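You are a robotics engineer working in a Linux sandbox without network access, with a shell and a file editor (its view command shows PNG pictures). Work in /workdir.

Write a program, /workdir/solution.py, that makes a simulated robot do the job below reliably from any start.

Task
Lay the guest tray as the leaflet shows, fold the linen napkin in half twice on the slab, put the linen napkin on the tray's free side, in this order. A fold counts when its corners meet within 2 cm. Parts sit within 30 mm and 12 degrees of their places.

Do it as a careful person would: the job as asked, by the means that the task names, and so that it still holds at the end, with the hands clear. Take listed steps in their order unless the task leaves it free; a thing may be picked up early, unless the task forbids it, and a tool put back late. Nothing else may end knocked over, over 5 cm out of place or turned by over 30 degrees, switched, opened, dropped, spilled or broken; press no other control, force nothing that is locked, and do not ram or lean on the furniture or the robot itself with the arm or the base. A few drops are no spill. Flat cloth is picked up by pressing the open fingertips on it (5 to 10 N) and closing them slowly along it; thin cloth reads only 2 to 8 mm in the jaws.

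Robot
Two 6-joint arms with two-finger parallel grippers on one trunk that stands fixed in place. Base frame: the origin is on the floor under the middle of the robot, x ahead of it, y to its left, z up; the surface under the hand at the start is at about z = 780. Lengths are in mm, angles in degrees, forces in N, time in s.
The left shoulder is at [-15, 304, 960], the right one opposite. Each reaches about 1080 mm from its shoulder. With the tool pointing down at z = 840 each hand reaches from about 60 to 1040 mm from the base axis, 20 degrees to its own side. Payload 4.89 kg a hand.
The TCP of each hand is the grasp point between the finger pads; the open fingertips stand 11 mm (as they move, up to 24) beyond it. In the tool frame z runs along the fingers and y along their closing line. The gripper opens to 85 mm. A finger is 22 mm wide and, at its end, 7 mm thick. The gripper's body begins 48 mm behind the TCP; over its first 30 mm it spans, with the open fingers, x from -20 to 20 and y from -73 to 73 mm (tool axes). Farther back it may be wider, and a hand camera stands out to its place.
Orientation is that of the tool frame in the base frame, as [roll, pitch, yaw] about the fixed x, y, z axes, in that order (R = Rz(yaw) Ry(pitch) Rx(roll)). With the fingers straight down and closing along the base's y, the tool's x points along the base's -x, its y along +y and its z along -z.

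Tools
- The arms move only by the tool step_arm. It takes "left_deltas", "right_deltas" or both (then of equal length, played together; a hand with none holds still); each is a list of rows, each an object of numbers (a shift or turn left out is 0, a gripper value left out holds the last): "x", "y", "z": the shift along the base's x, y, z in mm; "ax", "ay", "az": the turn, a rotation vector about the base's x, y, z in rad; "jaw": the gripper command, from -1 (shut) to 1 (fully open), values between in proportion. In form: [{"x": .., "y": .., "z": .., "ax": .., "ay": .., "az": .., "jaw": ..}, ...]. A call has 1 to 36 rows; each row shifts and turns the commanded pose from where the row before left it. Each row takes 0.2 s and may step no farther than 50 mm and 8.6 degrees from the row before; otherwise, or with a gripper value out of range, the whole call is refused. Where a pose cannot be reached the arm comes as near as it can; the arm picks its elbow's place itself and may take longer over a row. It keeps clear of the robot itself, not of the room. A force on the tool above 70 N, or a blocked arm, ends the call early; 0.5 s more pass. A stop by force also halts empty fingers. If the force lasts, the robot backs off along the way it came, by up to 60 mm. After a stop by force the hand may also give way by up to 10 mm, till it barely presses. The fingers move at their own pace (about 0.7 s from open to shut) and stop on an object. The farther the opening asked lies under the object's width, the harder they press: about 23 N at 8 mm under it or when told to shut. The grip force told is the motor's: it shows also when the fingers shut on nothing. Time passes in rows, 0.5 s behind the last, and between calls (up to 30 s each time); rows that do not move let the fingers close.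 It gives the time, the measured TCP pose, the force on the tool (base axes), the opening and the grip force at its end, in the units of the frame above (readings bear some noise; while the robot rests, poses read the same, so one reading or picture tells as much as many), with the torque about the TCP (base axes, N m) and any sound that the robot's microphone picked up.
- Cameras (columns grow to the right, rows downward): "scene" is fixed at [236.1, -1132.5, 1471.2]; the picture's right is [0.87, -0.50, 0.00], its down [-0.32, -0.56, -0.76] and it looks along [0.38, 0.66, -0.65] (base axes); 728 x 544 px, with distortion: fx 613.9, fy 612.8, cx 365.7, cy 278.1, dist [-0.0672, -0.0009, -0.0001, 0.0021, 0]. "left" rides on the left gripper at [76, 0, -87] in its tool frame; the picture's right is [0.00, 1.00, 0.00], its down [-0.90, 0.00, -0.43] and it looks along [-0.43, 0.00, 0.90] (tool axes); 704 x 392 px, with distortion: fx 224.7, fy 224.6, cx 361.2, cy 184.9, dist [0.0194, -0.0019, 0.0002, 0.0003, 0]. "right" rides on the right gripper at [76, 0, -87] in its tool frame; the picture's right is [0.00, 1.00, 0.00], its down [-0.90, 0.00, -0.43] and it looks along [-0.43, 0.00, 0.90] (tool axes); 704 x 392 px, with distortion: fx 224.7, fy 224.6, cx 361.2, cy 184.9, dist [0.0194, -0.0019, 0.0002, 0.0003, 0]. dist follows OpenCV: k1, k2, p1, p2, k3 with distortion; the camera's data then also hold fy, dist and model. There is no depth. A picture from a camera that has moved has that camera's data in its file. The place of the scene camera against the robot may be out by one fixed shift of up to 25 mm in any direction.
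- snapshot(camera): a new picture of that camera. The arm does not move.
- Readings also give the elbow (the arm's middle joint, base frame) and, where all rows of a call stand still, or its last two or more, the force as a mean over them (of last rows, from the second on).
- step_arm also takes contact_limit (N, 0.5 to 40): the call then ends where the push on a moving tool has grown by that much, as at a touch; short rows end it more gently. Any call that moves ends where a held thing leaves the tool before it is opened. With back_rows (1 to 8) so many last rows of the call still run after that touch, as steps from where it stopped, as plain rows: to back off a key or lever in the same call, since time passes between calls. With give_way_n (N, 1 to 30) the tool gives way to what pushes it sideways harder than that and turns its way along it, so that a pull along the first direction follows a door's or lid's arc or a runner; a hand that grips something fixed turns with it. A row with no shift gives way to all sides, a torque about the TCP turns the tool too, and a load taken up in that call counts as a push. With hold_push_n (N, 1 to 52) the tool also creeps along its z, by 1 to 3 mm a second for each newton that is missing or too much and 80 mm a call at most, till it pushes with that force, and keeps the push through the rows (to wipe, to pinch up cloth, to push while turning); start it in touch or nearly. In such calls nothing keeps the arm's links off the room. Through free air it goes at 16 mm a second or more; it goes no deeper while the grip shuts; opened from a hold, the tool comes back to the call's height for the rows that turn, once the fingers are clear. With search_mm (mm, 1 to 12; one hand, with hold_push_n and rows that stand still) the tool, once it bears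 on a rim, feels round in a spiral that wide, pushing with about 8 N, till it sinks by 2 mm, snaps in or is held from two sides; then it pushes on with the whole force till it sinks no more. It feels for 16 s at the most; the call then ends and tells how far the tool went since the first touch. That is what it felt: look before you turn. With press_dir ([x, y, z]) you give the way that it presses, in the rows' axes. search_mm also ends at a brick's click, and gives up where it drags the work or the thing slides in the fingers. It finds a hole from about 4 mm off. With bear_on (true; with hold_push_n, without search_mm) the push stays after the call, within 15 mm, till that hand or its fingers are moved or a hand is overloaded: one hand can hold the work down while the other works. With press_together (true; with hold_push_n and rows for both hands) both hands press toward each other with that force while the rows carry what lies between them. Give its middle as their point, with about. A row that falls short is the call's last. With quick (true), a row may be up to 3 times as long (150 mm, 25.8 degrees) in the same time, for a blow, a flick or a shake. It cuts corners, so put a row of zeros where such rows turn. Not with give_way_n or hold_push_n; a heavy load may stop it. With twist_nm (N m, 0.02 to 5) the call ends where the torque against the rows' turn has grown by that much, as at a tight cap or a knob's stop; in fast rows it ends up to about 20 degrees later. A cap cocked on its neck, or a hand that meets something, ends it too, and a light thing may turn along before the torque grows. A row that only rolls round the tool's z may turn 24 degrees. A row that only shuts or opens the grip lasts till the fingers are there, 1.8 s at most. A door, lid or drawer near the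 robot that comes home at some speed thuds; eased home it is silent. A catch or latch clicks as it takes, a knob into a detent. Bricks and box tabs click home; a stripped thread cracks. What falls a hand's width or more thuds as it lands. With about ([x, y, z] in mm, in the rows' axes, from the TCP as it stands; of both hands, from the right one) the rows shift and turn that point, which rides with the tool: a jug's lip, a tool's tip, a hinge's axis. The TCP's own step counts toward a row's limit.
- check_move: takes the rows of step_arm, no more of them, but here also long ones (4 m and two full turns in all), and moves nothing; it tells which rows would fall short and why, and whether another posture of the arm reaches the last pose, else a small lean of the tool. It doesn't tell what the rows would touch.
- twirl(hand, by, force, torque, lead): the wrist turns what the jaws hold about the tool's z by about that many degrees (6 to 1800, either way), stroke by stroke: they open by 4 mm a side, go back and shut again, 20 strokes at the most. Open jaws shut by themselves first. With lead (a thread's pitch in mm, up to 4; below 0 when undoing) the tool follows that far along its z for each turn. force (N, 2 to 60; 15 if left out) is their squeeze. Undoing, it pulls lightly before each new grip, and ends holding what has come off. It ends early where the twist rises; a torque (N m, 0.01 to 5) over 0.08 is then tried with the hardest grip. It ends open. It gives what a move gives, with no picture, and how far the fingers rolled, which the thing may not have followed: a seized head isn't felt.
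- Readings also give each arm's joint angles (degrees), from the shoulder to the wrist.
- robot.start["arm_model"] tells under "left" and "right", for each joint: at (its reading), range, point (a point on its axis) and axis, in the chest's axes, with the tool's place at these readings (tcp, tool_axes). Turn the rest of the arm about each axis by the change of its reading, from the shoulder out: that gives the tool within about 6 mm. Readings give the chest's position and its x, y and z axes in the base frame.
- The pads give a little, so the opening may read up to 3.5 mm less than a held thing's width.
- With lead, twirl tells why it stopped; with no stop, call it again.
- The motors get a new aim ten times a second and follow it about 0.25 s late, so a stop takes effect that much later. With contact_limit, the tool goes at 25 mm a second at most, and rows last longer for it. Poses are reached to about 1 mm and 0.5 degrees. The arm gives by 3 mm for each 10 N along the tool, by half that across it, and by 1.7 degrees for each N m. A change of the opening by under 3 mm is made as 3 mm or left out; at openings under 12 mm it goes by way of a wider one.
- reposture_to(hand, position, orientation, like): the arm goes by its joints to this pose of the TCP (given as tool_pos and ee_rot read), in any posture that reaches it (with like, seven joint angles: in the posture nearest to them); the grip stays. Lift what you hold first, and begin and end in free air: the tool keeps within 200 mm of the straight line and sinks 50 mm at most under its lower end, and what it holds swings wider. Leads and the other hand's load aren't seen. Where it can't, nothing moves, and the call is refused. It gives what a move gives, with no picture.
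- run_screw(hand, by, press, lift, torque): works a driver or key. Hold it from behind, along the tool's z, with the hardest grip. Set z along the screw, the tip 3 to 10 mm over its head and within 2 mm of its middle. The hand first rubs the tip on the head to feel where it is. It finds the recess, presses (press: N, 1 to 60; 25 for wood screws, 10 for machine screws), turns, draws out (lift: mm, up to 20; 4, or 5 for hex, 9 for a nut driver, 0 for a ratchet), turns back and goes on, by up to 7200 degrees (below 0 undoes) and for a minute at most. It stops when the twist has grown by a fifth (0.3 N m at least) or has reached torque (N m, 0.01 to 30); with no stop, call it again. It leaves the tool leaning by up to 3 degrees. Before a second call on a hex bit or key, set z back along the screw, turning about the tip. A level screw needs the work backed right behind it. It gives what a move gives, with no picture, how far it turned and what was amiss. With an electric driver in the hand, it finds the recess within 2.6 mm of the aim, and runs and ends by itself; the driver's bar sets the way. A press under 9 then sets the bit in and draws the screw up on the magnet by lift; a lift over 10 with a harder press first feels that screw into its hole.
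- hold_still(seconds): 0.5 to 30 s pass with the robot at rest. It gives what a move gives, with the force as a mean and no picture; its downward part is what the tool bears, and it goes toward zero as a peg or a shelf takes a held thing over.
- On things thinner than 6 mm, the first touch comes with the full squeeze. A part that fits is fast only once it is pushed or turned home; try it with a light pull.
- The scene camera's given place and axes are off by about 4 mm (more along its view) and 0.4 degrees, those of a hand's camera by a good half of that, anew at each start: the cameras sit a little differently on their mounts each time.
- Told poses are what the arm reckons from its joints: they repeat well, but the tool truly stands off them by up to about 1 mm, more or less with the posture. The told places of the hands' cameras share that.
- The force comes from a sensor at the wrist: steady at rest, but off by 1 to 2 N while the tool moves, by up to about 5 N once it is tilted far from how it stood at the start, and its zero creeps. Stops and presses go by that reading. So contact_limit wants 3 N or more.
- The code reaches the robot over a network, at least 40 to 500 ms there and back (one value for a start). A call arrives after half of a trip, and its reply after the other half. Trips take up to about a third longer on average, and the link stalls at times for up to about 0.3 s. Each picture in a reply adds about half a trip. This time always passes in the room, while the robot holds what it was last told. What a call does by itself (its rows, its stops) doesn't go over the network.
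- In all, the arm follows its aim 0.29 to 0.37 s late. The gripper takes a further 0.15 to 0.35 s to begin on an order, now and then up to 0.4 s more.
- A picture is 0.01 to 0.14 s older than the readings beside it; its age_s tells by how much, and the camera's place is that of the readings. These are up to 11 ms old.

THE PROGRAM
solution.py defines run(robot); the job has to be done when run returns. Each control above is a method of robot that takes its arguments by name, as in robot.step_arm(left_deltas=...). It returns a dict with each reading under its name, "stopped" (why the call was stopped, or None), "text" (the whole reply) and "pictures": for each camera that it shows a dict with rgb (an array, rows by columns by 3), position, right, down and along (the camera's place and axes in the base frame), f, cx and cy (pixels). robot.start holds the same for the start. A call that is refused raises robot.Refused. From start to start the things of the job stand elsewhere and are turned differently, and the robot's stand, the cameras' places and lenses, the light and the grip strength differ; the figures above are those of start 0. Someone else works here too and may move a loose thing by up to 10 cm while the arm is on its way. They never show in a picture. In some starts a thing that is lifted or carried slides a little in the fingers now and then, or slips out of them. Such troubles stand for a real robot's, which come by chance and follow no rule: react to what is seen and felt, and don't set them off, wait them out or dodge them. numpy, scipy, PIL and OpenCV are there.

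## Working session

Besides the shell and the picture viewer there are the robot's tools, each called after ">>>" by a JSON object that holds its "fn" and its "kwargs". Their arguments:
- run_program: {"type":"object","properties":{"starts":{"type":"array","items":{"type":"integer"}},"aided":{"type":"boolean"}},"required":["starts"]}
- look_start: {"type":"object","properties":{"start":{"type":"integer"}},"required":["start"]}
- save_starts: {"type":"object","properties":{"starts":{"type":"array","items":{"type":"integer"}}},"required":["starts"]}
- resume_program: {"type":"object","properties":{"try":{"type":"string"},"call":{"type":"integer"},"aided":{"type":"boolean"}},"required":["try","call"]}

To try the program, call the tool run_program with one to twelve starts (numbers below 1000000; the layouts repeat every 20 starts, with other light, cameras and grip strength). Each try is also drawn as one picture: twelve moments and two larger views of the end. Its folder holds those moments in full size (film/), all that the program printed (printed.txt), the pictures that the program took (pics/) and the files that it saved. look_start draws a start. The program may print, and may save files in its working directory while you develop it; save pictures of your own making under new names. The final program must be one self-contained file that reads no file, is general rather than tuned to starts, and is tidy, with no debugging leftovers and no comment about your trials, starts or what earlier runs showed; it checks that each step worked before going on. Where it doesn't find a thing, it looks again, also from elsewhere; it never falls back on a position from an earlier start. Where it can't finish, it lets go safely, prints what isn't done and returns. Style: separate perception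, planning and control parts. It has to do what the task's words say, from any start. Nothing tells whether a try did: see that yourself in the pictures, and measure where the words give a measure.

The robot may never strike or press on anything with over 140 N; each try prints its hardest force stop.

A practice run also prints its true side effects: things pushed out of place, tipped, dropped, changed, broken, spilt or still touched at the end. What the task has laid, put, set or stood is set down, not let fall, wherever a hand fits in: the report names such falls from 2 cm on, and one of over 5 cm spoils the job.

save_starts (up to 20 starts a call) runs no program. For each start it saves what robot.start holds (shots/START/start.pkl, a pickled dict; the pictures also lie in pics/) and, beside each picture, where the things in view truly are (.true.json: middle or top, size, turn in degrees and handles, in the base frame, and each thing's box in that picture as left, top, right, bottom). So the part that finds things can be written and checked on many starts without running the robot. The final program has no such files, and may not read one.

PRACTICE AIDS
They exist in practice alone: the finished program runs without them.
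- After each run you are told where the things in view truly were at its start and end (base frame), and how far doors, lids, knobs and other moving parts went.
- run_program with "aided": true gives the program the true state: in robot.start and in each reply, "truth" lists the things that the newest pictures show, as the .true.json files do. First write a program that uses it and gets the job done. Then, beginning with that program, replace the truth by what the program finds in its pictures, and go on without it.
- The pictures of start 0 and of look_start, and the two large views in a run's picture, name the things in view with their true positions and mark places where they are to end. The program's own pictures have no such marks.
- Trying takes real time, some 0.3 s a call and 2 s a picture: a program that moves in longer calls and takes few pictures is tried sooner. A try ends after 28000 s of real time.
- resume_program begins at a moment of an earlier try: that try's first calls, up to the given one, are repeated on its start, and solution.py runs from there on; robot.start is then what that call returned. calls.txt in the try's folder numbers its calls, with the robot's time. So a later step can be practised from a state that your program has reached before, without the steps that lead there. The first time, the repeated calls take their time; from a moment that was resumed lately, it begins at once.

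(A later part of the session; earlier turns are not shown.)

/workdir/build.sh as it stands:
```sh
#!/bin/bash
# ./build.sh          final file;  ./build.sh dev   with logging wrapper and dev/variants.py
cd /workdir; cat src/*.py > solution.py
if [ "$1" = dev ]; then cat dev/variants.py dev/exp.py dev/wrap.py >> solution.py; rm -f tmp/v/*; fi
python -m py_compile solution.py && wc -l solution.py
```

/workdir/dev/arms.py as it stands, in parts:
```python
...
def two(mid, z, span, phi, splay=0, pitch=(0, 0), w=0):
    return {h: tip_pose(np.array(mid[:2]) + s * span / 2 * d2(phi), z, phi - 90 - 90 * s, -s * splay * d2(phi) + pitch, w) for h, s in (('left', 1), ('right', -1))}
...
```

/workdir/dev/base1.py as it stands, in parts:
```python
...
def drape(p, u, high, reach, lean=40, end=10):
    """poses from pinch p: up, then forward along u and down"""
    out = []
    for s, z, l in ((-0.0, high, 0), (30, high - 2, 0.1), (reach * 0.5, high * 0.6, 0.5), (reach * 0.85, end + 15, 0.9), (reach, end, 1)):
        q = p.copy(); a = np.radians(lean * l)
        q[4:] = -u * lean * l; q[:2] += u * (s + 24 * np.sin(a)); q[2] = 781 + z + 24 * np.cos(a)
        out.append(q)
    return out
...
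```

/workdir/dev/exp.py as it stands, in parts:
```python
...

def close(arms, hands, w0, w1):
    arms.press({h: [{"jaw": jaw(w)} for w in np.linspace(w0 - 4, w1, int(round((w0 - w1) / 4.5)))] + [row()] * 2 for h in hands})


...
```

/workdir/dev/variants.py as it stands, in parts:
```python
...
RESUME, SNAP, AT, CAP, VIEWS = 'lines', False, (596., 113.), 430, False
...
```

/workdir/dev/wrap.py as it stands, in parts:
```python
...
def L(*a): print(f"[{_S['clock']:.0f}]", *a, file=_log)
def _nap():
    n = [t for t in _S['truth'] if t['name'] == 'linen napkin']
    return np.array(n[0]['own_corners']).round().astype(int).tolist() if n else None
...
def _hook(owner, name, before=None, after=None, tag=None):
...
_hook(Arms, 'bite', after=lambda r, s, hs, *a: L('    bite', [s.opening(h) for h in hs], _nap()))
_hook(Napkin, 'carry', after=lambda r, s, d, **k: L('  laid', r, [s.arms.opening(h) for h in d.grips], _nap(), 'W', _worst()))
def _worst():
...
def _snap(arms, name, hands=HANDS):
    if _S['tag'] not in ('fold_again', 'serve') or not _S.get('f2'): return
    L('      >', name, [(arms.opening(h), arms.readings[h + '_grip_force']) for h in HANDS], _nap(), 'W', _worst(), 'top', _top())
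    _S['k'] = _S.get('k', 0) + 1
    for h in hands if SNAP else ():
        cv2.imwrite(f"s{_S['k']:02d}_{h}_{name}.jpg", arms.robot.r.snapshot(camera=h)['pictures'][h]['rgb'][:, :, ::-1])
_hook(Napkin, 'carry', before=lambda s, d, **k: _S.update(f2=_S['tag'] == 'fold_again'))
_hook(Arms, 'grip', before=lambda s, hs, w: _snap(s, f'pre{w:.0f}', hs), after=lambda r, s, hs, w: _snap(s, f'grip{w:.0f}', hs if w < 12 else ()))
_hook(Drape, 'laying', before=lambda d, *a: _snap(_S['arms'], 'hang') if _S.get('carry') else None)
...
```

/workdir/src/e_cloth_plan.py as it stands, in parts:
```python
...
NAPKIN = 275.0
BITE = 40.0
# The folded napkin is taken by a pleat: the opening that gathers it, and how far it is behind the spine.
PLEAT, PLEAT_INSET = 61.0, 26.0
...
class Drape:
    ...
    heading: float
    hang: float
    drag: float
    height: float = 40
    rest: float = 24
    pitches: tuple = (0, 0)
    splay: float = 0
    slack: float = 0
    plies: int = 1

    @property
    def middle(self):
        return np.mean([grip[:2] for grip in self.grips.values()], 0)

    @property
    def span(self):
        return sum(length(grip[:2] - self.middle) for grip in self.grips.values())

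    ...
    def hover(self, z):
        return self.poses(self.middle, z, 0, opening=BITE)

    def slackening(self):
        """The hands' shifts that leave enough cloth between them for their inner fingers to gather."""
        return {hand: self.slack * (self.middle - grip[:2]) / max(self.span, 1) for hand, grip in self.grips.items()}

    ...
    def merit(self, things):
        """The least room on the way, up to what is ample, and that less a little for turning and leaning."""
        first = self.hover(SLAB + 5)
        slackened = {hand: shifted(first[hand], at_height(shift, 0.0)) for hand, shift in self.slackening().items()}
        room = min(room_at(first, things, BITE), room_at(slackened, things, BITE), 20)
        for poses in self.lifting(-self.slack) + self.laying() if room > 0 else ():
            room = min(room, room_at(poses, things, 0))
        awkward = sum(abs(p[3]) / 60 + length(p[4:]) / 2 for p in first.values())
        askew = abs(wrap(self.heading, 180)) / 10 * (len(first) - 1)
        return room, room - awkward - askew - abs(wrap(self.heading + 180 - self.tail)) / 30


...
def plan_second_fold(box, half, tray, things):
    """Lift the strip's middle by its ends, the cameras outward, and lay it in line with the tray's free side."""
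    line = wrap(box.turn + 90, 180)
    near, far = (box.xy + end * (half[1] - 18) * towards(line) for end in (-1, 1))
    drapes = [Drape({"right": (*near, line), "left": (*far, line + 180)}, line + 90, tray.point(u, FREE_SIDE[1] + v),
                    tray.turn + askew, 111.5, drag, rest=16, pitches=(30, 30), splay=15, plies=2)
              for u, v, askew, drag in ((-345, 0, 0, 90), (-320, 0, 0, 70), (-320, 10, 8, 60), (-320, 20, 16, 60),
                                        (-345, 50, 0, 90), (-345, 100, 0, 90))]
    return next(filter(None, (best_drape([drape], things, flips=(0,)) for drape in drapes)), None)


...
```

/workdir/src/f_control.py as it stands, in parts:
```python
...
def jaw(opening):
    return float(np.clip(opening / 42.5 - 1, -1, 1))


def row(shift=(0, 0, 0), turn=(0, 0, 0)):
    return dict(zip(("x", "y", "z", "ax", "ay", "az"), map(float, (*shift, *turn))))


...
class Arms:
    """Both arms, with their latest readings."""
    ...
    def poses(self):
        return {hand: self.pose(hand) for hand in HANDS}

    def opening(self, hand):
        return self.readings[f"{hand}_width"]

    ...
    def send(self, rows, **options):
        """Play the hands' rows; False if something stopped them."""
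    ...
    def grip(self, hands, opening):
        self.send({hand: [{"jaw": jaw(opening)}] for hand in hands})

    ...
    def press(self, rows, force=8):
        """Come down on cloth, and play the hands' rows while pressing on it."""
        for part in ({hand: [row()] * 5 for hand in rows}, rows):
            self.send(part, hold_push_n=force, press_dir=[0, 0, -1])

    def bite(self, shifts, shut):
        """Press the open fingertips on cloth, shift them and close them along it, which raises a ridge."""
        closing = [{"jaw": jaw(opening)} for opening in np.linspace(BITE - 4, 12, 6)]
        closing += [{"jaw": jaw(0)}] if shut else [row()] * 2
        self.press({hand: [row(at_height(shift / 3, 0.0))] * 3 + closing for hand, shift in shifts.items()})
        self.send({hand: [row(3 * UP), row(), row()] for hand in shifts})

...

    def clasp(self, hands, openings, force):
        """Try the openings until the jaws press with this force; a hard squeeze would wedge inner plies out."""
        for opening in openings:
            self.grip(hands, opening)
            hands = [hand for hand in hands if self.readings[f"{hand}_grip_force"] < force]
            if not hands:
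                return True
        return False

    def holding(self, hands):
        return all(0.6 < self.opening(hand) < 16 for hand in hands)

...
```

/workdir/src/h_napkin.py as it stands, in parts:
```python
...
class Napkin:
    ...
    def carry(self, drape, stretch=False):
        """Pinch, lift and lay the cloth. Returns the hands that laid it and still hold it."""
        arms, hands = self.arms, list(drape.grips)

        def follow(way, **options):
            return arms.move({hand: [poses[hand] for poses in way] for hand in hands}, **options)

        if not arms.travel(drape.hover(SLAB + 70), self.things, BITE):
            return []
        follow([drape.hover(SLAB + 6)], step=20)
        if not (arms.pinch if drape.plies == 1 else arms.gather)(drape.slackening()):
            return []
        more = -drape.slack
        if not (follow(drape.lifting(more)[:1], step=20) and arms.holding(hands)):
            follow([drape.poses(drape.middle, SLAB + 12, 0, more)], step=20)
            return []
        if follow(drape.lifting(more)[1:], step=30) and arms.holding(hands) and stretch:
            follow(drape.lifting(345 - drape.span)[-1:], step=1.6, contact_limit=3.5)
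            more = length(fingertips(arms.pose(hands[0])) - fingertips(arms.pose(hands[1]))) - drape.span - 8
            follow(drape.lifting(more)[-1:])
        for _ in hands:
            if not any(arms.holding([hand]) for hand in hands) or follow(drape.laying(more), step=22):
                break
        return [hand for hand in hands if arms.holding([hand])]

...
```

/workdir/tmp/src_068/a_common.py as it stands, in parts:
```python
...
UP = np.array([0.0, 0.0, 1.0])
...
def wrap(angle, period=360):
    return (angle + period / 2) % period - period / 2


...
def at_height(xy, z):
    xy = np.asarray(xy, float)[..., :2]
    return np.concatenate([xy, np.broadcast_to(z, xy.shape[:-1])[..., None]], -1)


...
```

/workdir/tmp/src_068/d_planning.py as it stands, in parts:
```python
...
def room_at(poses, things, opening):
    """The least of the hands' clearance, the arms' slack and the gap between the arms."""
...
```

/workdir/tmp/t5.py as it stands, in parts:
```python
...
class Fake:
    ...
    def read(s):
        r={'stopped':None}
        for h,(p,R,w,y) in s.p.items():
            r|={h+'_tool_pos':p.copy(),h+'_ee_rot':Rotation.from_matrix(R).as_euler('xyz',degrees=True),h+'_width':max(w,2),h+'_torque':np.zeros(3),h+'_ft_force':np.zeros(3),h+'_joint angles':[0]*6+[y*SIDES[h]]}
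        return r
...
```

View /workdir/tmp/a.png

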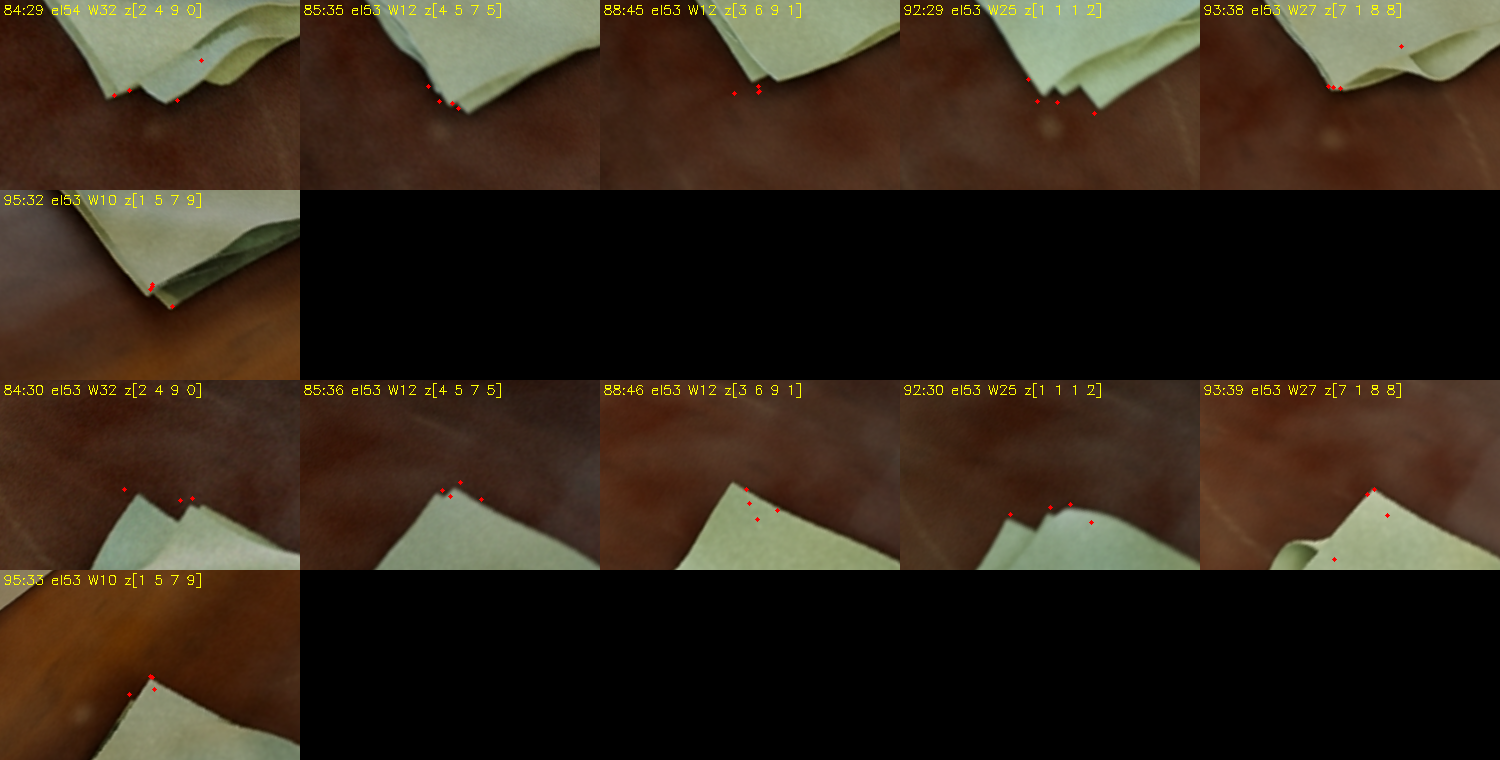

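```bash
cd /workdir; cp -r src tmp/src_073; python - <<'E'
import re
p='src/e_cloth_plan.py'; s=open(p).read()
s=s.replace('''BITE = 40.0
''','''# The openings from which the jaws gather one ply and two.
BITE, WIDE_BITE = 40.0, 68.0
''')
s=s.replace('''    plies: int = 1
''','''    bite: float = BITE
''')
s=s.replace("return self.poses(self.middle, z, 0, opening=BITE)","return self.poses(self.middle, z, 0, opening=self.bite)")
s=s.replace("room_at(first, things, BITE), room_at(slackened, things, BITE), 20)","room_at(first, things, self.bite), room_at(slackened, things, self.bite), 20)")
s=s.replace("splay=15, plies=2)","splay=15, bite=WIDE_BITE)")
open(p,'w').write(s)
p='src/f_control.py'; s=open(p).read()
a=s.index('    def bite(self'); b=s.index('    def clasp(')
s=s[:a]+'''    def bite(self, shifts):
        """Press the open fingertips on cloth, shift them and shut them along it."""
        closing = [{"jaw": jaw(opening)} for opening in (*np.linspace(BITE - 4, 12, 6), 0)]
        self.press({hand: [row(at_height(shift / 3, 0.0))] * 3 + closing for hand, shift in shifts.items()})
        self.send({hand: [row(3 * UP), row(), row()] for hand in shifts})
        self.grip(shifts, 0)

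    def pinch(self, shifts):
        """Take hold of one ply, with a second bite for a hand that hardly has any; True if all hold it."""
        self.bite(shifts)
        weak = {hand: np.zeros(2) for hand in shifts if self.opening(hand) < 1.3}
        if weak:
            self.send({hand: [row(2 * UP), {"jaw": jaw(BITE)}] for hand in weak})
            self.bite(weak)
        return self.holding(shifts)

    def raise_ridge(self, hands, first, last):
        """Press the open fingertips on cloth and close them part way, so that all its plies rise together."""
        closing = [{"jaw": jaw(opening)} for opening in np.linspace(first - 4, last, int((first - last) / 4))]
        self.press({hand: closing + [row()] * 2 for hand in hands})
        self.send({hand: [row(3 * UP), row(), row()] for hand in hands})

    def gather(self, hands):
        """Take hold of two plies."""
        self.raise_ridge(hands, WIDE_BITE, 12)
        return self.clasp(hands, (4.2, 9, 3.2), 1.5)

    def pleat(self, hand):
        """Take hold of four plies."""
        self.raise_ridge([hand], PLEAT, 16)
        return self.clasp([hand], (12, 8.5, 5, 0), 4.5) and self.holding([hand])

'''+s[b:]
open(p,'w').write(s)
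p='src/h_napkin.py'; s=open(p).read()
s=s.replace("self.things, BITE):\n            return []","self.things, drape.bite):\n            return []")
s=s.replace("if not (arms.pinch if drape.plies == 1 else arms.gather)(drape.slackening()):","if not (arms.pinch(drape.slackening()) if drape.bite == BITE else arms.gather(hands)):")
open(p,'w').write(s)

p='dev/exp.py'; s=open(p).read()
s=s[:s.index('def close(arms')]+'''_gather = Arms.gather
def _gather2(arms, hands):
    if KIND == 'S4':
        arms.send({h: [row(7 * UP), row(), {"jaw": jaw(41)}] for h in hands})
        arms.press({h: [{"jaw": jaw(w)} for w in (36, 31, 26, 21, 16, 12)] + [row()] * 2 for h in hands}); L('    bite', [arms.opening(h) for h in hands], _nap())
        arms.send({h: [{"jaw": jaw(w)} for w in (20, 26, 32, 38, 43)] + [row()] * 2 for h in hands}, hold_push_n=8, press_dir=[0, 0, -1]); L('    bite', [arms.opening(h) for h in hands], _nap())
        arms.send({h: [row(7 * UP), row(), {"jaw": jaw(WIDE_BITE)}, row(), row(), row(), row(-6 * UP)] for h in hands})
    return _gather(arms, hands)
Arms.gather = _gather2
'''
open(p,'w').write(s)
p='dev/wrap.py'; s=open(p).read()
s=s.replace("_hook(Napkin, 'carry', after=lambda r, s, d, **k: L('  laid'","_hook(Arms, 'raise_ridge', after=lambda r, s, hs, *a: L('    bite', [s.opening(h) for h in hs], _nap()))\n_hook(Napkin, 'carry', after=lambda r, s, d, **k: L('  laid'")
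s=s.replace("after=lambda r, s, hs, w: _snap(s, f'grip{w:.0f}', hs if w < 12 else ()))","after=lambda r, s, hs, w: _snap(s, f'grip{w:.0f}', hs if w < 5 and _S['tag'] == 'fold_again' else ()))").replace("before=lambda s, hs, w: _snap(s, f'pre{w:.0f}', hs)","before=lambda s, hs, w: _snap(s, f'pre{w:.0f}', hs if 4 < w < 5 else ())")
open(p,'w').write(s)
p='dev/variants.py'; s=open(p).read().split('\n')
s[0]="VARIANTS = [dict(KIND=k) for k in ('S2', 'S4')]"; s[1]="RESUME, SNAP, AT, CAP, VIEWS = None, True, (596., 113.), 400, False"
open(p,'w').write('\n'.join(s))
E
./build.sh dev; sed -n 1,40p tmp/t20.py | head -30
```

```text
1673 solution.py
exec(open('dev/pt.py').read()); exec(''.join(open(f'src/{n}').read() for n in ('d_planning.py','e_cloth_plan.py')))
for txy in ((400,-260),(400,-210),(500,-210),(603,-210),(603,-409),(400,-410),(437,-347)):
    tray=Thing('tray',np.array(txy,float),-90); things=[tray,replace(tray,kind='surroundings'),Thing('leaflet',tray.point(-100,278),-90)]+[Thing(n.rstrip(' 12'),tray.point(*uv),-90+t,783+{'tea cake':6,'rice cake':28}.get(n,0)) for n,(uv,t) in LEAFLET.items()]
    B=bench_of(tray); print(txy)
    for sm in (0,180):
        d=plan_first_fold(Thing('n',B+(10,0),3.),np.array([136.,135]),sm,B,things)
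        c=d.end-(67-14)*towards(d.heading)
        out=[]
        for dt,dc in ((0,0),(-6,15),(6,-15)):
            e=plan_second_fold(Thing('n',c+dc,d.heading+90+dt),np.array([136.,67.5]),tray,things)
            out.append(e and (round(e.merit(things)[0]),tray.local(e.end).round().tolist(),e.drag))
        print('  ',d.heading,c.round(),round(d.merit(things)[0]),out)
    for du,dv,dt in ((0,0,0),(20,30,15),(-50,100,-10),(60,0,0)):
        sq=Thing('napkin',tray.point(-380+du,-48+dv),-90+dt); w=plan_tow(sq,tray,things)
        vp=viewpoint('right',sq.xy,230,0.17,-90)
        print('   tow',w and [round(room_at({'right':p},things,12)) for p in w], round(room_at({'right':vp},things,85)))
    vp=viewpoint('right',tray.point(*FREE_SIDE),230,0.17,-90); print('   look',round(room_at({'right':vp},things,85)),[bool(plan_slide(Thing('n',tray.point(-85+a,-48+b),-85),tray,things)) for a,b in ((30,0),(-40,0),(0,30),(0,-40))])
```

```bash
cd /workdir; timeout 500 python tmp/t20.py 2>&1 | grep -v "tow\|look" | cut -c1-200
```

```text
(400, -260)
   22 [573. 196.] 19 [(20, [-345.0, -48.0], 90), (20, [-345.0, -48.0], 90), (20, [-345.0, -48.0], 90)]
   202 [592. 204.] 13 [(20, [-345.0, -48.0], 90), (20, [-345.0, -48.0], 90), (20, [-345.0, -48.0], 90)]
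(400, -210)
   22 [573. 246.] 19 [(16, [-345.0, -48.0], 90), (14, [-345.0, -48.0], 90), (16, [-345.0, -48.0], 90)]
   202 [592. 254.] 18 [(16, [-345.0, -48.0], 90), (13, [-345.0, -48.0], 90), (16, [-345.0, -48.0], 90)]
(500, -210)
   22 [573. 246.] 20 [(17, [-345.0, -48.0], 90), (12, [-345.0, -48.0], 90), (17, [-345.0, -48.0], 90)]
   202 [592. 254.] 18 [(17, [-345.0, -48.0], 90), (14, [-345.0, -48.0], 90), (17, [-345.0, -48.0], 90)]
(603, -210)
   22 [666. 246.] 20 [(13, [-345.0, -48.0], 90), (13, [-345.0, -48.0], 90), (13, [-345.0, -48.0], 90)]
   22 [666. 246.] 20 [(13, [-345.0, -48.0], 90), (13, [-345.0, -48.0], 90), (13, [-345.0, -48.0], 90)]
(603, -409)
   22 [666.  47.] 12 [(12, [-345.0, -48.0], 90), (12, [-345.0, -48.0], 90), (12, [-345.0, -48.0], 90)]
   202 [685.  55.] 12 [(12, [-345.0, -48.0], 90), (12, [-345.0, -48.0], 90), (12, [-345.0, -48.0], 90)]
(400, -410)
   22 [573.  46.] 12 [(12, [-345.0, -48.0], 90), (12, [-345.0, -48.0], 90), (12, [-345.0, -48.0], 90)]
   202 [592.  54.] 12 [(12, [-345.0, -48.0], 90), (12, [-345.0, -48.0], 90), (12, [-345.0, -48.0], 90)]
(437, -347)
   22 [573. 109.] 20 [(20, [-345.0, -48.0], 90), (20, [-345.0, -48.0], 90), (20, [-345.0, -48.0], 90)]
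   202 [592. 117.] 13 [(20, [-345.0, -48.0], 90), (20, [-345.0, -48.0], 90), (20, [-345.0, -48.0], 90)]
```

>>> {"fn": "run_program", "kwargs": {"starts": [96,97,98,99,100,101,102,103,104,105,106,107], "aided": true}}

```text
start 96: the program ran to its end; ended at 429 s after 155 calls; force stops 0; side effects: none; picture: runs/074_start96/film.png
truly, at the start (base frame, mm): guest tray middle [579.0, -305.0, 792.0], turned -91.0 degrees; teacup middle [774.0, -620.0, 811.0], turned -161.0 degrees; teacup middle [734.0, -8.0, 811.0], turned -90.0 degrees; creamer middle [784.0, -424.0, 813.0], turned -85.0 degrees; tea saucer middle [514.0, 51.0, 791.0], turned -159.0 degrees; wrapped tea cake middle [771.0, -321.0, 791.0], turned -89.0 degrees; wrapped rice cake middle [788.0, -247.0, 791.0], turned -109.0 degrees; linen napkin middle [582.0, -690.0, 795.0], its own corners [[603.0, -702.0, 781.0], [565.0, -776.0, 781.0], [703.0, -705.0, 781.0], [608.0, -558.0, 781.0]], 30% lying open; slab top [920.0, -200.0, 780.0], turned -90.0 degrees; tray's free side top [532.0, -219.0, 782.0], turned -91.0 degrees
truly, at the end (base frame, mm): guest tray middle [579.0, -305.0, 792.0], turned -91.0 degrees; teacup middle [774.0, -620.0, 811.0], turned -161.0 degrees; teacup middle [665.0, -195.0, 814.0], turned 85.0 degrees; creamer middle [784.0, -424.0, 813.0], turned -85.0 degrees; tea saucer middle [521.0, -389.0, 794.0], turned -160.0 degrees; wrapped tea cake middle [771.0, -321.0, 791.0], turned -89.0 degrees; wrapped rice cake middle [788.0, -247.0, 791.0], turned -109.0 degrees; linen napkin middle [532.0, -214.0, 787.0], its own corners [[593.0, -139.0, 788.0], [573.0, -144.0, 784.0], [600.0, -160.0, 794.0], [591.0, -144.0, 787.0]], 27% lying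 open; tray's free side top [532.0, -219.0, 782.0], turned -91.0 degrees; large cup middle [739.0, 508.0, 814.0], turned 58.0 degrees

start 97: the program ran to its end; ended at 451 s after 169 calls; force stops 0; side effects: none; picture: runs/074_start97/film.png
truly, at the start (base frame, mm): guest tray middle [517.0, -289.0, 792.0], turned 90.0 degrees; teacup middle [792.0, -575.0, 811.0], turned -169.0 degrees; teacup middle [664.0, 25.0, 811.0], turned 172.0 degrees; creamer middle [755.0, -437.0, 813.0], turned -102.0 degrees; tea saucer middle [456.0, 57.0, 791.0], turned 4.0 degrees; wrapped tea cake middle [749.0, -360.0, 791.0], turned -85.0 degrees; wrapped rice cake middle [750.0, -235.0, 791.0], turned -124.0 degrees; linen napkin middle [532.0, -724.0, 795.0], its own corners [[559.0, -722.0, 781.0], [536.0, -809.0, 781.0], [528.0, -675.0, 804.0], [583.0, -598.0, 781.0]], 23% lying open; slab top [870.0, -200.0, 780.0], turned -90.0 degrees; tray's free side top [565.0, -373.0, 782.0], turned 90.0 degrees
truly, at the end (base frame, mm): guest tray middle [517.0, -289.0, 792.0], turned 90.0 degrees; teacup middle [792.0, -575.0, 811.0], turned -169.0 degrees; teacup middle [601.0, -180.0, 814.0], turned 93.0 degrees; creamer middle [755.0, -437.0, 813.0], turned -102.0 degrees; tea saucer middle [464.0, -375.0, 794.0], turned 4.0 degrees; wrapped tea cake middle [749.0, -360.0, 791.0], turned -85.0 degrees; wrapped rice cake middle [750.0, -235.0, 791.0], turned -124.0 degrees; linen napkin middle [467.0, -201.0, 787.0], its own corners [[406.0, -126.0, 787.0], [402.0, -140.0, 791.0], [409.0, -137.0, 784.0], [409.0, -129.0, 784.0]], 26% lying open; slab top [870.0, -200.0, 780.0], turned -90.0 degrees; tray's free side top [565.0, -373.0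, 782.0], turned 90.0 degrees; large cup middle [689.0, 508.0, 814.0], turned 58.0 degrees

start 98: the program ran to its end; ended at 371 s after 144 calls; force stops 0; side effects: none; picture: runs/074_start98/film.png
truly, at the start (base frame, mm): guest tray middle [550.0, -410.0, 792.0], turned -90.0 degrees; teacup middle [736.0, -693.0, 811.0], turned 4.0 degrees; teacup middle [691.0, -99.0, 811.0], turned 88.0 degrees; creamer middle [781.0, -527.0, 813.0], turned -98.0 degrees; tea saucer middle [512.0, -33.0, 791.0], turned 64.0 degrees; wrapped tea cake middle [742.0, -445.0, 791.0], turned -99.0 degrees; wrapped rice cake middle [750.0, -350.0, 791.0], turned -87.0 degrees; linen napkin middle [466.0, -808.0, 797.0], its own corners [[482.0, -803.0, 781.0], [461.0, -896.0, 807.0], [534.0, -883.0, 802.0], [496.0, -676.0, 781.0]], 31% lying open; slab top [870.0, -300.0, 780.0], turned -90.0 degrees; tray's free side top [502.0, -325.0, 782.0], turned -90.0 degrees
truly, at the end (base frame, mm): guest tray middle [550.0, -410.0, 792.0], turned -90.0 degrees; teacup middle [736.0, -693.0, 811.0], turned 4.0 degrees; teacup middle [633.0, -302.0, 814.0], turned 86.0 degrees; creamer middle [781.0, -527.0, 813.0], turned -98.0 degrees; tea saucer middle [493.0, -496.0, 794.0], turned 62.0 degrees; wrapped tea cake middle [742.0, -445.0, 791.0], turned -99.0 degrees; wrapped rice cake middle [750.0, -350.0, 791.0], turned -87.0 degrees; linen napkin middle [502.0, -322.0, 786.0], its own corners [[565.0, -259.0, 784.0], [567.0, -257.0, 788.0], [568.0, -254.0, 786.0], [564.0, -259.0, 785.0]], 25% lying open; slab top [870.0, -300.0, 780.0], turned -90.0 degrees; tray's free side top [502.0, -325.0, 782.0], turned -90.0 degrees; large cup middle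 [689.0, 408.0, 814.0], turned 58.0 degrees

start 99: the program ran to its end; ended at 423 s after 175 calls; force stops 0; side effects: none; picture: runs/074_start99/film.png
truly, at the start (base frame, mm): guest tray middle [559.0, -271.0, 792.0], turned -92.0 degrees; teacup middle [816.0, -636.0, 811.0], turned 23.0 degrees; teacup middle [675.0, 36.0, 811.0], turned 7.0 degrees; creamer middle [760.0, -450.0, 813.0], turned -90.0 degrees; tea saucer middle [503.0, 74.0, 791.0], turned 9.0 degrees; wrapped tea cake middle [765.0, -357.0, 791.0], turned -67.0 degrees; wrapped rice cake middle [758.0, -216.0, 791.0], turned -84.0 degrees; linen napkin middle [463.0, -717.0, 797.0], its own corners [[480.0, -715.0, 781.0], [433.0, -794.0, 781.0], [509.0, -808.0, 781.0], [509.0, -584.0, 782.0]], 33% lying open; slab top [870.0, -200.0, 780.0], turned -90.0 degrees; tray's free side top [514.0, -185.0, 782.0], turned -92.0 degrees
truly, at the end (base frame, mm): guest tray middle [559.0, -271.0, 792.0], turned -92.0 degrees; teacup middle [816.0, -636.0, 811.0], turned 23.0 degrees; teacup middle [646.0, -164.0, 814.0], turned 92.0 degrees; creamer middle [760.0, -450.0, 813.0], turned -90.0 degrees; tea saucer middle [503.0, -355.0, 794.0], turned 9.0 degrees; wrapped tea cake middle [765.0, -357.0, 791.0], turned -67.0 degrees; wrapped rice cake middle [758.0, -216.0, 791.0], turned -84.0 degrees; linen napkin middle [543.0, 136.0, 790.0], its own corners [[561.0, 95.0, 781.0], [620.0, 78.0, 781.0], [498.0, 124.0, 781.0], [454.0, 260.0, 782.0]], 33% lying open; slab top [870.0, -200.0, 780.0], turned -90.0 degrees; tray's free side top [514.0, -185.0, 782.0], turned -92.0 degrees; large cup middle [689.0, 508.0, 814.0], turned 58.0 degrees
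Stopped: dev time cap. Not done: folding the napkin and putting it on the tray; the last check of the tray.

start 100: the program ran to its end; ended at 443 s after 173 calls; force stops 0; side effects: none; picture: runs/074_start100/film.png
truly, at the start (base frame, mm): guest tray middle [595.0, -400.0, 792.0], turned -89.0 degrees; teacup middle [866.0, -662.0, 811.0], turned 13.0 degrees; teacup middle [725.0, -79.0, 811.0], turned 131.0 degrees; creamer middle [806.0, -544.0, 813.0], turned -88.0 degrees; tea saucer middle [544.0, -22.0, 791.0], turned -5.0 degrees; wrapped tea cake middle [798.0, -426.0, 791.0], turned -103.0 degrees; wrapped rice cake middle [805.0, -322.0, 791.0], turned -96.0 degrees; linen napkin middle [556.0, -848.0, 799.0], its own corners [[562.0, -822.0, 781.0], [519.0, -916.0, 781.0], [532.0, -849.0, 837.0], [574.0, -723.0, 781.0]], 25% lying open; slab top [920.0, -300.0, 780.0], turned -90.0 degrees; tray's free side top [546.0, -315.0, 782.0], turned -89.0 degrees
truly, at the end (base frame, mm): guest tray middle [595.0, -400.0, 792.0], turned -89.0 degrees; teacup middle [866.0, -662.0, 811.0], turned 13.0 degrees; teacup middle [675.0, -289.0, 814.0], turned 95.0 degrees; creamer middle [806.0, -544.0, 813.0], turned -88.0 degrees; tea saucer middle [541.0, -484.0, 794.0], turned -5.0 degrees; wrapped tea cake middle [798.0, -426.0, 791.0], turned -103.0 degrees; wrapped rice cake middle [805.0, -322.0, 791.0], turned -96.0 degrees; linen napkin middle [544.0, 101.0, 788.0], its own corners [[486.0, 65.0, 781.0], [503.0, 98.0, 782.0], [451.0, 109.0, 783.0], [456.0, 85.0, 781.0]], 23% lying open; slab top [920.0, -300.0, 780.0], turned -90.0 degrees; tray's free side top [546.0, -315.0, 782.0], turned -89.0 degrees
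Stopped: dev time cap. Not done: folding the napkin and putting it on the tray; the last check of the tray.

start 101: the program ran to its end; ended at 553 s after 222 calls; force stops 0; side effects: none; picture: runs/074_start101/film.png
truly, at the start (base frame, mm): guest tray middle [400.0, -260.0, 792.0], turned -90.0 degrees; teacup middle [610.0, -557.0, 811.0], turned 80.0 degrees; teacup middle [548.0, 42.0, 811.0], turned 100.0 degrees; creamer middle [621.0, -401.0, 813.0], turned -82.0 degrees; tea saucer middle [361.0, 76.0, 791.0], turned -130.0 degrees; wrapped tea cake middle [595.0, -328.0, 791.0], turned -93.0 degrees; wrapped rice cake middle [603.0, -183.0, 791.0], turned -99.0 degrees; linen napkin middle [341.0, -626.0, 797.0], its own corners [[355.0, -608.0, 781.0], [284.0, -697.0, 781.0], [418.0, -725.0, 781.0], [394.0, -507.0, 781.0]], 34% lying open; slab top [720.0, -150.0, 780.0], turned -90.0 degrees; tray's free side top [352.0, -175.0, 782.0], turned -90.0 degrees; tower post middle [480.0, -890.0, 894.0], turned -90.0 degrees; tower post middle [480.0, -945.0, 894.0], turned -90.0 degrees
truly, at the end (base frame, mm): guest tray middle [400.0, -260.0, 792.0], turned -90.0 degrees; teacup middle [610.0, -557.0, 811.0], turned 80.0 degrees; teacup middle [485.0, -152.0, 814.0], turned 92.0 degrees; creamer middle [621.0, -401.0, 813.0], turned -82.0 degrees; tea saucer middle [346.0, -344.0, 794.0], turned -131.0 degrees; wrapped tea cake middle [595.0, -328.0, 791.0], turned -93.0 degrees; wrapped rice cake middle [603.0, -183.0, 791.0], turned -99.0 degrees; linen napkin middle [350.0, -56.0, 805.0], its own corners [[301.0, -13.0, 794.0], [310.0, 0.0, 782.0], [285.0, 2.0, 781.0], [331.0, -38.0, 783.0]], 22% lying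 open; slab top [720.0, -150.0, 780.0], turned -90.0 degrees; tray's free side top [352.0, -175.0, 782.0], turned -90.0 degrees; large cup middle [539.0, 558.0, 814.0], turned 58.0 degrees; tower post middle [480.0, -890.0, 894.0], turned -90.0 degrees
Stopped: the napkin is out of reach. Not done: folding the napkin and putting it on the tray; the last check of the tray.

start 102: the program ran to its end; ended at 398 s after 153 calls; force stops 0; side effects: none; picture: runs/074_start102/film.png
truly, at the start (base frame, mm): guest tray middle [437.0, -347.0, 792.0], turned -90.0 degrees; teacup middle [696.0, -632.0, 811.0], turned -34.0 degrees; teacup middle [569.0, -28.0, 811.0], turned -29.0 degrees; creamer middle [690.0, -482.0, 813.0], turned -109.0 degrees; tea saucer middle [395.0, 29.0, 791.0], turned -94.0 degrees; wrapped tea cake middle [663.0, -391.0, 791.0], turned -94.0 degrees; wrapped rice cake middle [654.0, -300.0, 791.0], turned -98.0 degrees; linen napkin middle [330.0, -763.0, 796.0], its own corners [[367.0, -757.0, 781.0], [330.0, -845.0, 781.0], [382.0, -753.0, 801.0], [352.0, -623.0, 781.0]], 27% lying open; slab top [770.0, -250.0, 780.0], turned -90.0 degrees; tray's free side top [390.0, -262.0, 782.0], turned -90.0 degrees; leaflet middle [874.0, -268.0, 913.0], turned -95.0 degrees
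truly, at the end (base frame, mm): guest tray middle [437.0, -347.0, 792.0], turned -90.0 degrees; teacup middle [696.0, -632.0, 811.0], turned -34.0 degrees; teacup middle [519.0, -241.0, 814.0], turned 91.0 degrees; creamer middle [690.0, -482.0, 813.0], turned -109.0 degrees; tea saucer middle [379.0, -435.0, 794.0], turned -94.0 degrees; wrapped tea cake middle [663.0, -391.0, 791.0], turned -94.0 degrees; wrapped rice cake middle [654.0, -300.0, 791.0], turned -98.0 degrees; linen napkin middle [388.0, -260.0, 788.0], its own corners [[448.0, -192.0, 785.0], [443.0, -194.0, 784.0], [460.0, -209.0, 784.0], [445.0, -191.0, 785.0]], 25% lying open; slab top [770.0, -250.0, 780.0], turned -90.0 degrees; tray's free side top [390.0, -262.0, 782.0], turned -90.0 degrees; large cup middle [589.0, 458.0, 814.0], turned 58.0 degrees

start 103: the program ran to its end; ended at 384 s after 169 calls; force stops 0; side effects: none; picture: runs/074_start103/film.png
truly, at the start (base frame, mm): guest tray middle [500.0, -210.0, 792.0], turned -90.0 degrees; teacup middle [754.0, -524.0, 811.0], turned -20.0 degrees; teacup middle [637.0, 139.0, 811.0], turned -175.0 degrees; creamer middle [724.0, -337.0, 813.0], turned -72.0 degrees; tea saucer middle [464.0, 150.0, 791.0], turned -92.0 degrees; wrapped tea cake middle [693.0, -261.0, 791.0], turned -104.0 degrees; wrapped rice cake middle [705.0, -176.0, 791.0], turned -112.0 degrees; linen napkin middle [424.0, -621.0, 797.0], its own corners [[438.0, -617.0, 781.0], [397.0, -699.0, 781.0], [471.0, -711.0, 781.0], [480.0, -490.0, 781.0]], 34% lying open; slab top [820.0, -100.0, 780.0], turned -90.0 degrees; tray's free side top [452.0, -125.0, 782.0], turned -90.0 degrees; tower post middle [580.0, -840.0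, 894.0], turned -90.0 degrees; leaflet middle [881.0, -160.0, 913.0], turned -88.0 degrees; tower post middle [580.0, -895.0, 894.0], turned -90.0 degrees
truly, at the end (base frame, mm): guest tray middle [500.0, -210.0, 792.0], turned -90.0 degrees; teacup middle [754.0, -524.0, 811.0], turned -20.0 degrees; teacup middle [583.0, -101.0, 814.0], turned 90.0 degrees; creamer middle [724.0, -337.0, 813.0], turned -72.0 degrees; tea saucer middle [444.0, -299.0, 794.0], turned -89.0 degrees; wrapped tea cake middle [693.0, -261.0, 791.0], turned -104.0 degrees; wrapped rice cake middle [705.0, -176.0, 791.0], turned -112.0 degrees; linen napkin middle [451.0, -116.0, 788.0], its own corners [[509.0, -44.0, 784.0], [499.0, -46.0, 784.0], [510.0, -57.0, 785.0], [508.0, -45.0, 785.0]], 25% lying open; slab top [820.0, -100.0, 780.0], turned -90.0 degrees; tray's free side top [452.0, -125.0, 782.0], turned -90.0 degrees; large cup middle [639.0, 608.0, 814.0], turned 58.0 degrees; tower post middle [580.0, -840.0, 894.0], turned -90.0 degrees

start 104: the program ran to its end; ended at 368 s after 157 calls; force stops 0; side effects: none; picture: runs/074_start104/film.png
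truly, at the start (base frame, mm): guest tray middle [600.0, -310.0, 792.0], turned -90.0 degrees; teacup middle [964.0, -635.0, 811.0], turned -98.0 degrees; teacup middle [727.0, 27.0, 811.0], turned -90.0 degrees; creamer middle [808.0, -464.0, 813.0], turned -87.0 degrees; tea saucer middle [507.0, 23.0, 791.0], turned 76.0 degrees; wrapped tea cake middle [803.0, -374.0, 791.0], turned -97.0 degrees; wrapped rice cake middle [788.0, -227.0, 791.0], turned -79.0 degrees; linen napkin middle [516.0, -715.0, 796.0], its own corners [[529.0, -703.0, 781.0], [525.0, -795.0, 807.0], [573.0, -795.0, 781.0], [539.0, -575.0, 781.0]], 31% lying open; slab top [920.0, -200.0, 780.0], turned -90.0 degrees; tray's free side top [552.0, -225.0, 782.0], turned -90.0 degrees
truly, at the end (base frame, mm): guest tray middle [600.0, -310.0, 792.0], turned -90.0 degrees; teacup middle [964.0, -635.0, 811.0], turned -98.0 degrees; teacup middle [685.0, -199.0, 814.0], turned 89.0 degrees; creamer middle [808.0, -464.0, 813.0], turned -87.0 degrees; tea saucer middle [545.0, -395.0, 794.0], turned 76.0 degrees; wrapped tea cake middle [803.0, -374.0, 791.0], turned -97.0 degrees; wrapped rice cake middle [788.0, -227.0, 791.0], turned -79.0 degrees; linen napkin middle [553.0, -219.0, 788.0], its own corners [[619.0, -178.0, 788.0], [619.0, -154.0, 785.0], [622.0, -167.0, 796.0], [616.0, -156.0, 789.0]], 26% lying open; tray's free side top [552.0, -225.0, 782.0], turned -90.0 degrees; large cup middle [739.0, 508.0, 814.0], turned 58.0 degrees

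start 105: the program ran to its end; ended at 492 s after 188 calls; force stops 0; side effects: none; picture: runs/074_start105/film.png
truly, at the start (base frame, mm): guest tray middle [555.0, -353.0, 792.0], turned -91.0 degrees; teacup middle [736.0, -694.0, 811.0], turned -115.0 degrees; teacup middle [686.0, -26.0, 811.0], turned 2.0 degrees; creamer middle [786.0, -504.0, 813.0], turned -97.0 degrees; tea saucer middle [486.0, -14.0, 791.0], turned -114.0 degrees; wrapped tea cake middle [768.0, -378.0, 791.0], turned -93.0 degrees; wrapped rice cake middle [765.0, -276.0, 791.0], turned -95.0 degrees; linen napkin middle [503.0, -721.0, 797.0], its own corners [[513.0, -720.0, 781.0], [463.0, -800.0, 781.0], [494.0, -710.0, 828.0], [557.0, -595.0, 781.0]], 27% lying open; slab top [870.0, -250.0, 780.0], turned -90.0 degrees; tray's free side top [509.0, -267.0, 782.0], turned -91.0 degrees; tower post middle [630.0, -990.0, 894.0], turned -90.0 degrees
truly, at the end (base frame, mm): guest tray middle [555.0, -353.0, 792.0], turned -91.0 degrees; teacup middle [736.0, -694.0, 811.0], turned -115.0 degrees; teacup middle [641.0, -249.0, 814.0], turned 91.0 degrees; creamer middle [786.0, -504.0, 813.0], turned -97.0 degrees; tea saucer middle [500.0, -436.0, 794.0], turned -114.0 degrees; wrapped tea cake middle [768.0, -378.0, 791.0], turned -93.0 degrees; wrapped rice cake middle [765.0, -276.0, 791.0], turned -95.0 degrees; linen napkin middle [513.0, -266.0, 789.0], its own corners [[463.0, -194.0, 784.0], [460.0, -202.0, 784.0], [450.0, -205.0, 790.0], [469.0, -197.0, 784.0]], 24% lying open; slab top [870.0, -250.0, 780.0], turned -90.0 degrees; tray's free side top [509.0, -267.0, 782.0], turned -91.0 degrees; large cup middle [689.0, 458.0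, 814.0], turned 58.0 degrees

start 106: the program ran to its end; ended at 469 s after 187 calls; force stops 0; side effects: none; picture: runs/074_start106/film.png
truly, at the start (base frame, mm): guest tray middle [465.0, -247.0, 792.0], turned -86.0 degrees; teacup middle [749.0, -577.0, 811.0], turned 93.0 degrees; teacup middle [605.0, 64.0, 811.0], turned -5.0 degrees; creamer middle [687.0, -380.0, 813.0], turned -106.0 degrees; tea saucer middle [402.0, 132.0, 791.0], turned 100.0 degrees; wrapped tea cake middle [714.0, -272.0, 791.0], turned -83.0 degrees; wrapped rice cake middle [716.0, -198.0, 791.0], turned -91.0 degrees; linen napkin middle [380.0, -625.0, 795.0], its own corners [[425.0, -656.0, 784.0], [391.0, -715.0, 781.0], [445.0, -563.0, 812.0], [406.0, -507.0, 781.0]], 26% lying open; slab top [820.0, -150.0, 780.0], turned -90.0 degrees; tray's free side top [411.0, -166.0, 782.0], turned -86.0 degrees; leaflet middle [873.0, -236.0, 913.0], turned -85.0 degrees
truly, at the end (base frame, mm): guest tray middle [465.0, -247.0, 792.0], turned -86.0 degrees; teacup middle [749.0, -577.0, 811.0], turned 93.0 degrees; teacup middle [543.0, -132.0, 814.0], turned 95.0 degrees; creamer middle [687.0, -380.0, 813.0], turned -106.0 degrees; tea saucer middle [416.0, -336.0, 794.0], turned 131.0 degrees; wrapped tea cake middle [714.0, -272.0, 791.0], turned -83.0 degrees; wrapped rice cake middle [716.0, -198.0, 791.0], turned -91.0 degrees; linen napkin middle [568.0, 210.0, 785.0], its own corners [[551.0, 84.0, 781.0], [561.0, 102.0, 781.0], [473.0, 294.0, 783.0], [472.0, 277.0, 783.0]], 41% lying open; tray's free side top [411.0, -166.0, 782.0], turned -86.0 degrees; large cup middle [639.0, 558.0, 814.0], turned 58.0 degrees
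Stopped: dev time cap. Not done: folding the napkin and putting it on the tray; the last check of the tray.

start 107: the program ran to its end; ended at 407 s after 145 calls; force stops 0; side effects: none; picture: runs/074_start107/film.png
truly, at the start (base frame, mm): guest tray middle [550.0, -260.0, 792.0], turned -90.0 degrees; teacup middle [792.0, -538.0, 811.0], turned -148.0 degrees; teacup middle [672.0, 57.0, 811.0], turned 16.0 degrees; creamer middle [755.0, -381.0, 813.0], turned -110.0 degrees; tea saucer middle [488.0, 108.0, 791.0], turned -14.0 degrees; wrapped tea cake middle [740.0, -301.0, 791.0], turned -87.0 degrees; wrapped rice cake middle [738.0, -183.0, 791.0], turned -104.0 degrees; linen napkin middle [473.0, -684.0, 798.0], its own corners [[506.0, -687.0, 781.0], [470.0, -770.0, 781.0], [519.0, -664.0, 802.0], [502.0, -554.0, 781.0]], 25% lying open; slab top [870.0, -150.0, 780.0], turned -90.0 degrees; tray's free side top [502.0, -175.0, 782.0], turned -90.0 degrees; tower post middle [630.0, -890.0, 894.0], turned -90.0 degrees
truly, at the end (base frame, mm): guest tray middle [550.0, -260.0, 792.0], turned -90.0 degrees; teacup middle [792.0, -538.0, 811.0], turned -148.0 degrees; teacup middle [634.0, -153.0, 814.0], turned 89.0 degrees; creamer middle [755.0, -381.0, 813.0], turned -110.0 degrees; tea saucer middle [493.0, -348.0, 794.0], turned -14.0 degrees; wrapped tea cake middle [740.0, -301.0, 791.0], turned -87.0 degrees; wrapped rice cake middle [738.0, -183.0, 791.0], turned -104.0 degrees; linen napkin middle [500.0, 131.0, 791.0], its own corners [[483.0, 99.0, 781.0], [469.0, 129.0, 781.0], [572.0, 36.0, 783.0], [572.0, 45.0, 781.0]], 28% lying open; slab top [870.0, -150.0, 780.0], turned -90.0 degrees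; tray's free side top [502.0, -175.0, 782.0], turned -90.0 degrees; large cup middle [689.0, 558.0, 814.0], turned 58.0 degrees
Stopped: dev time cap. Not done: folding the napkin and putting it on the tray; the last check of the tray.
```

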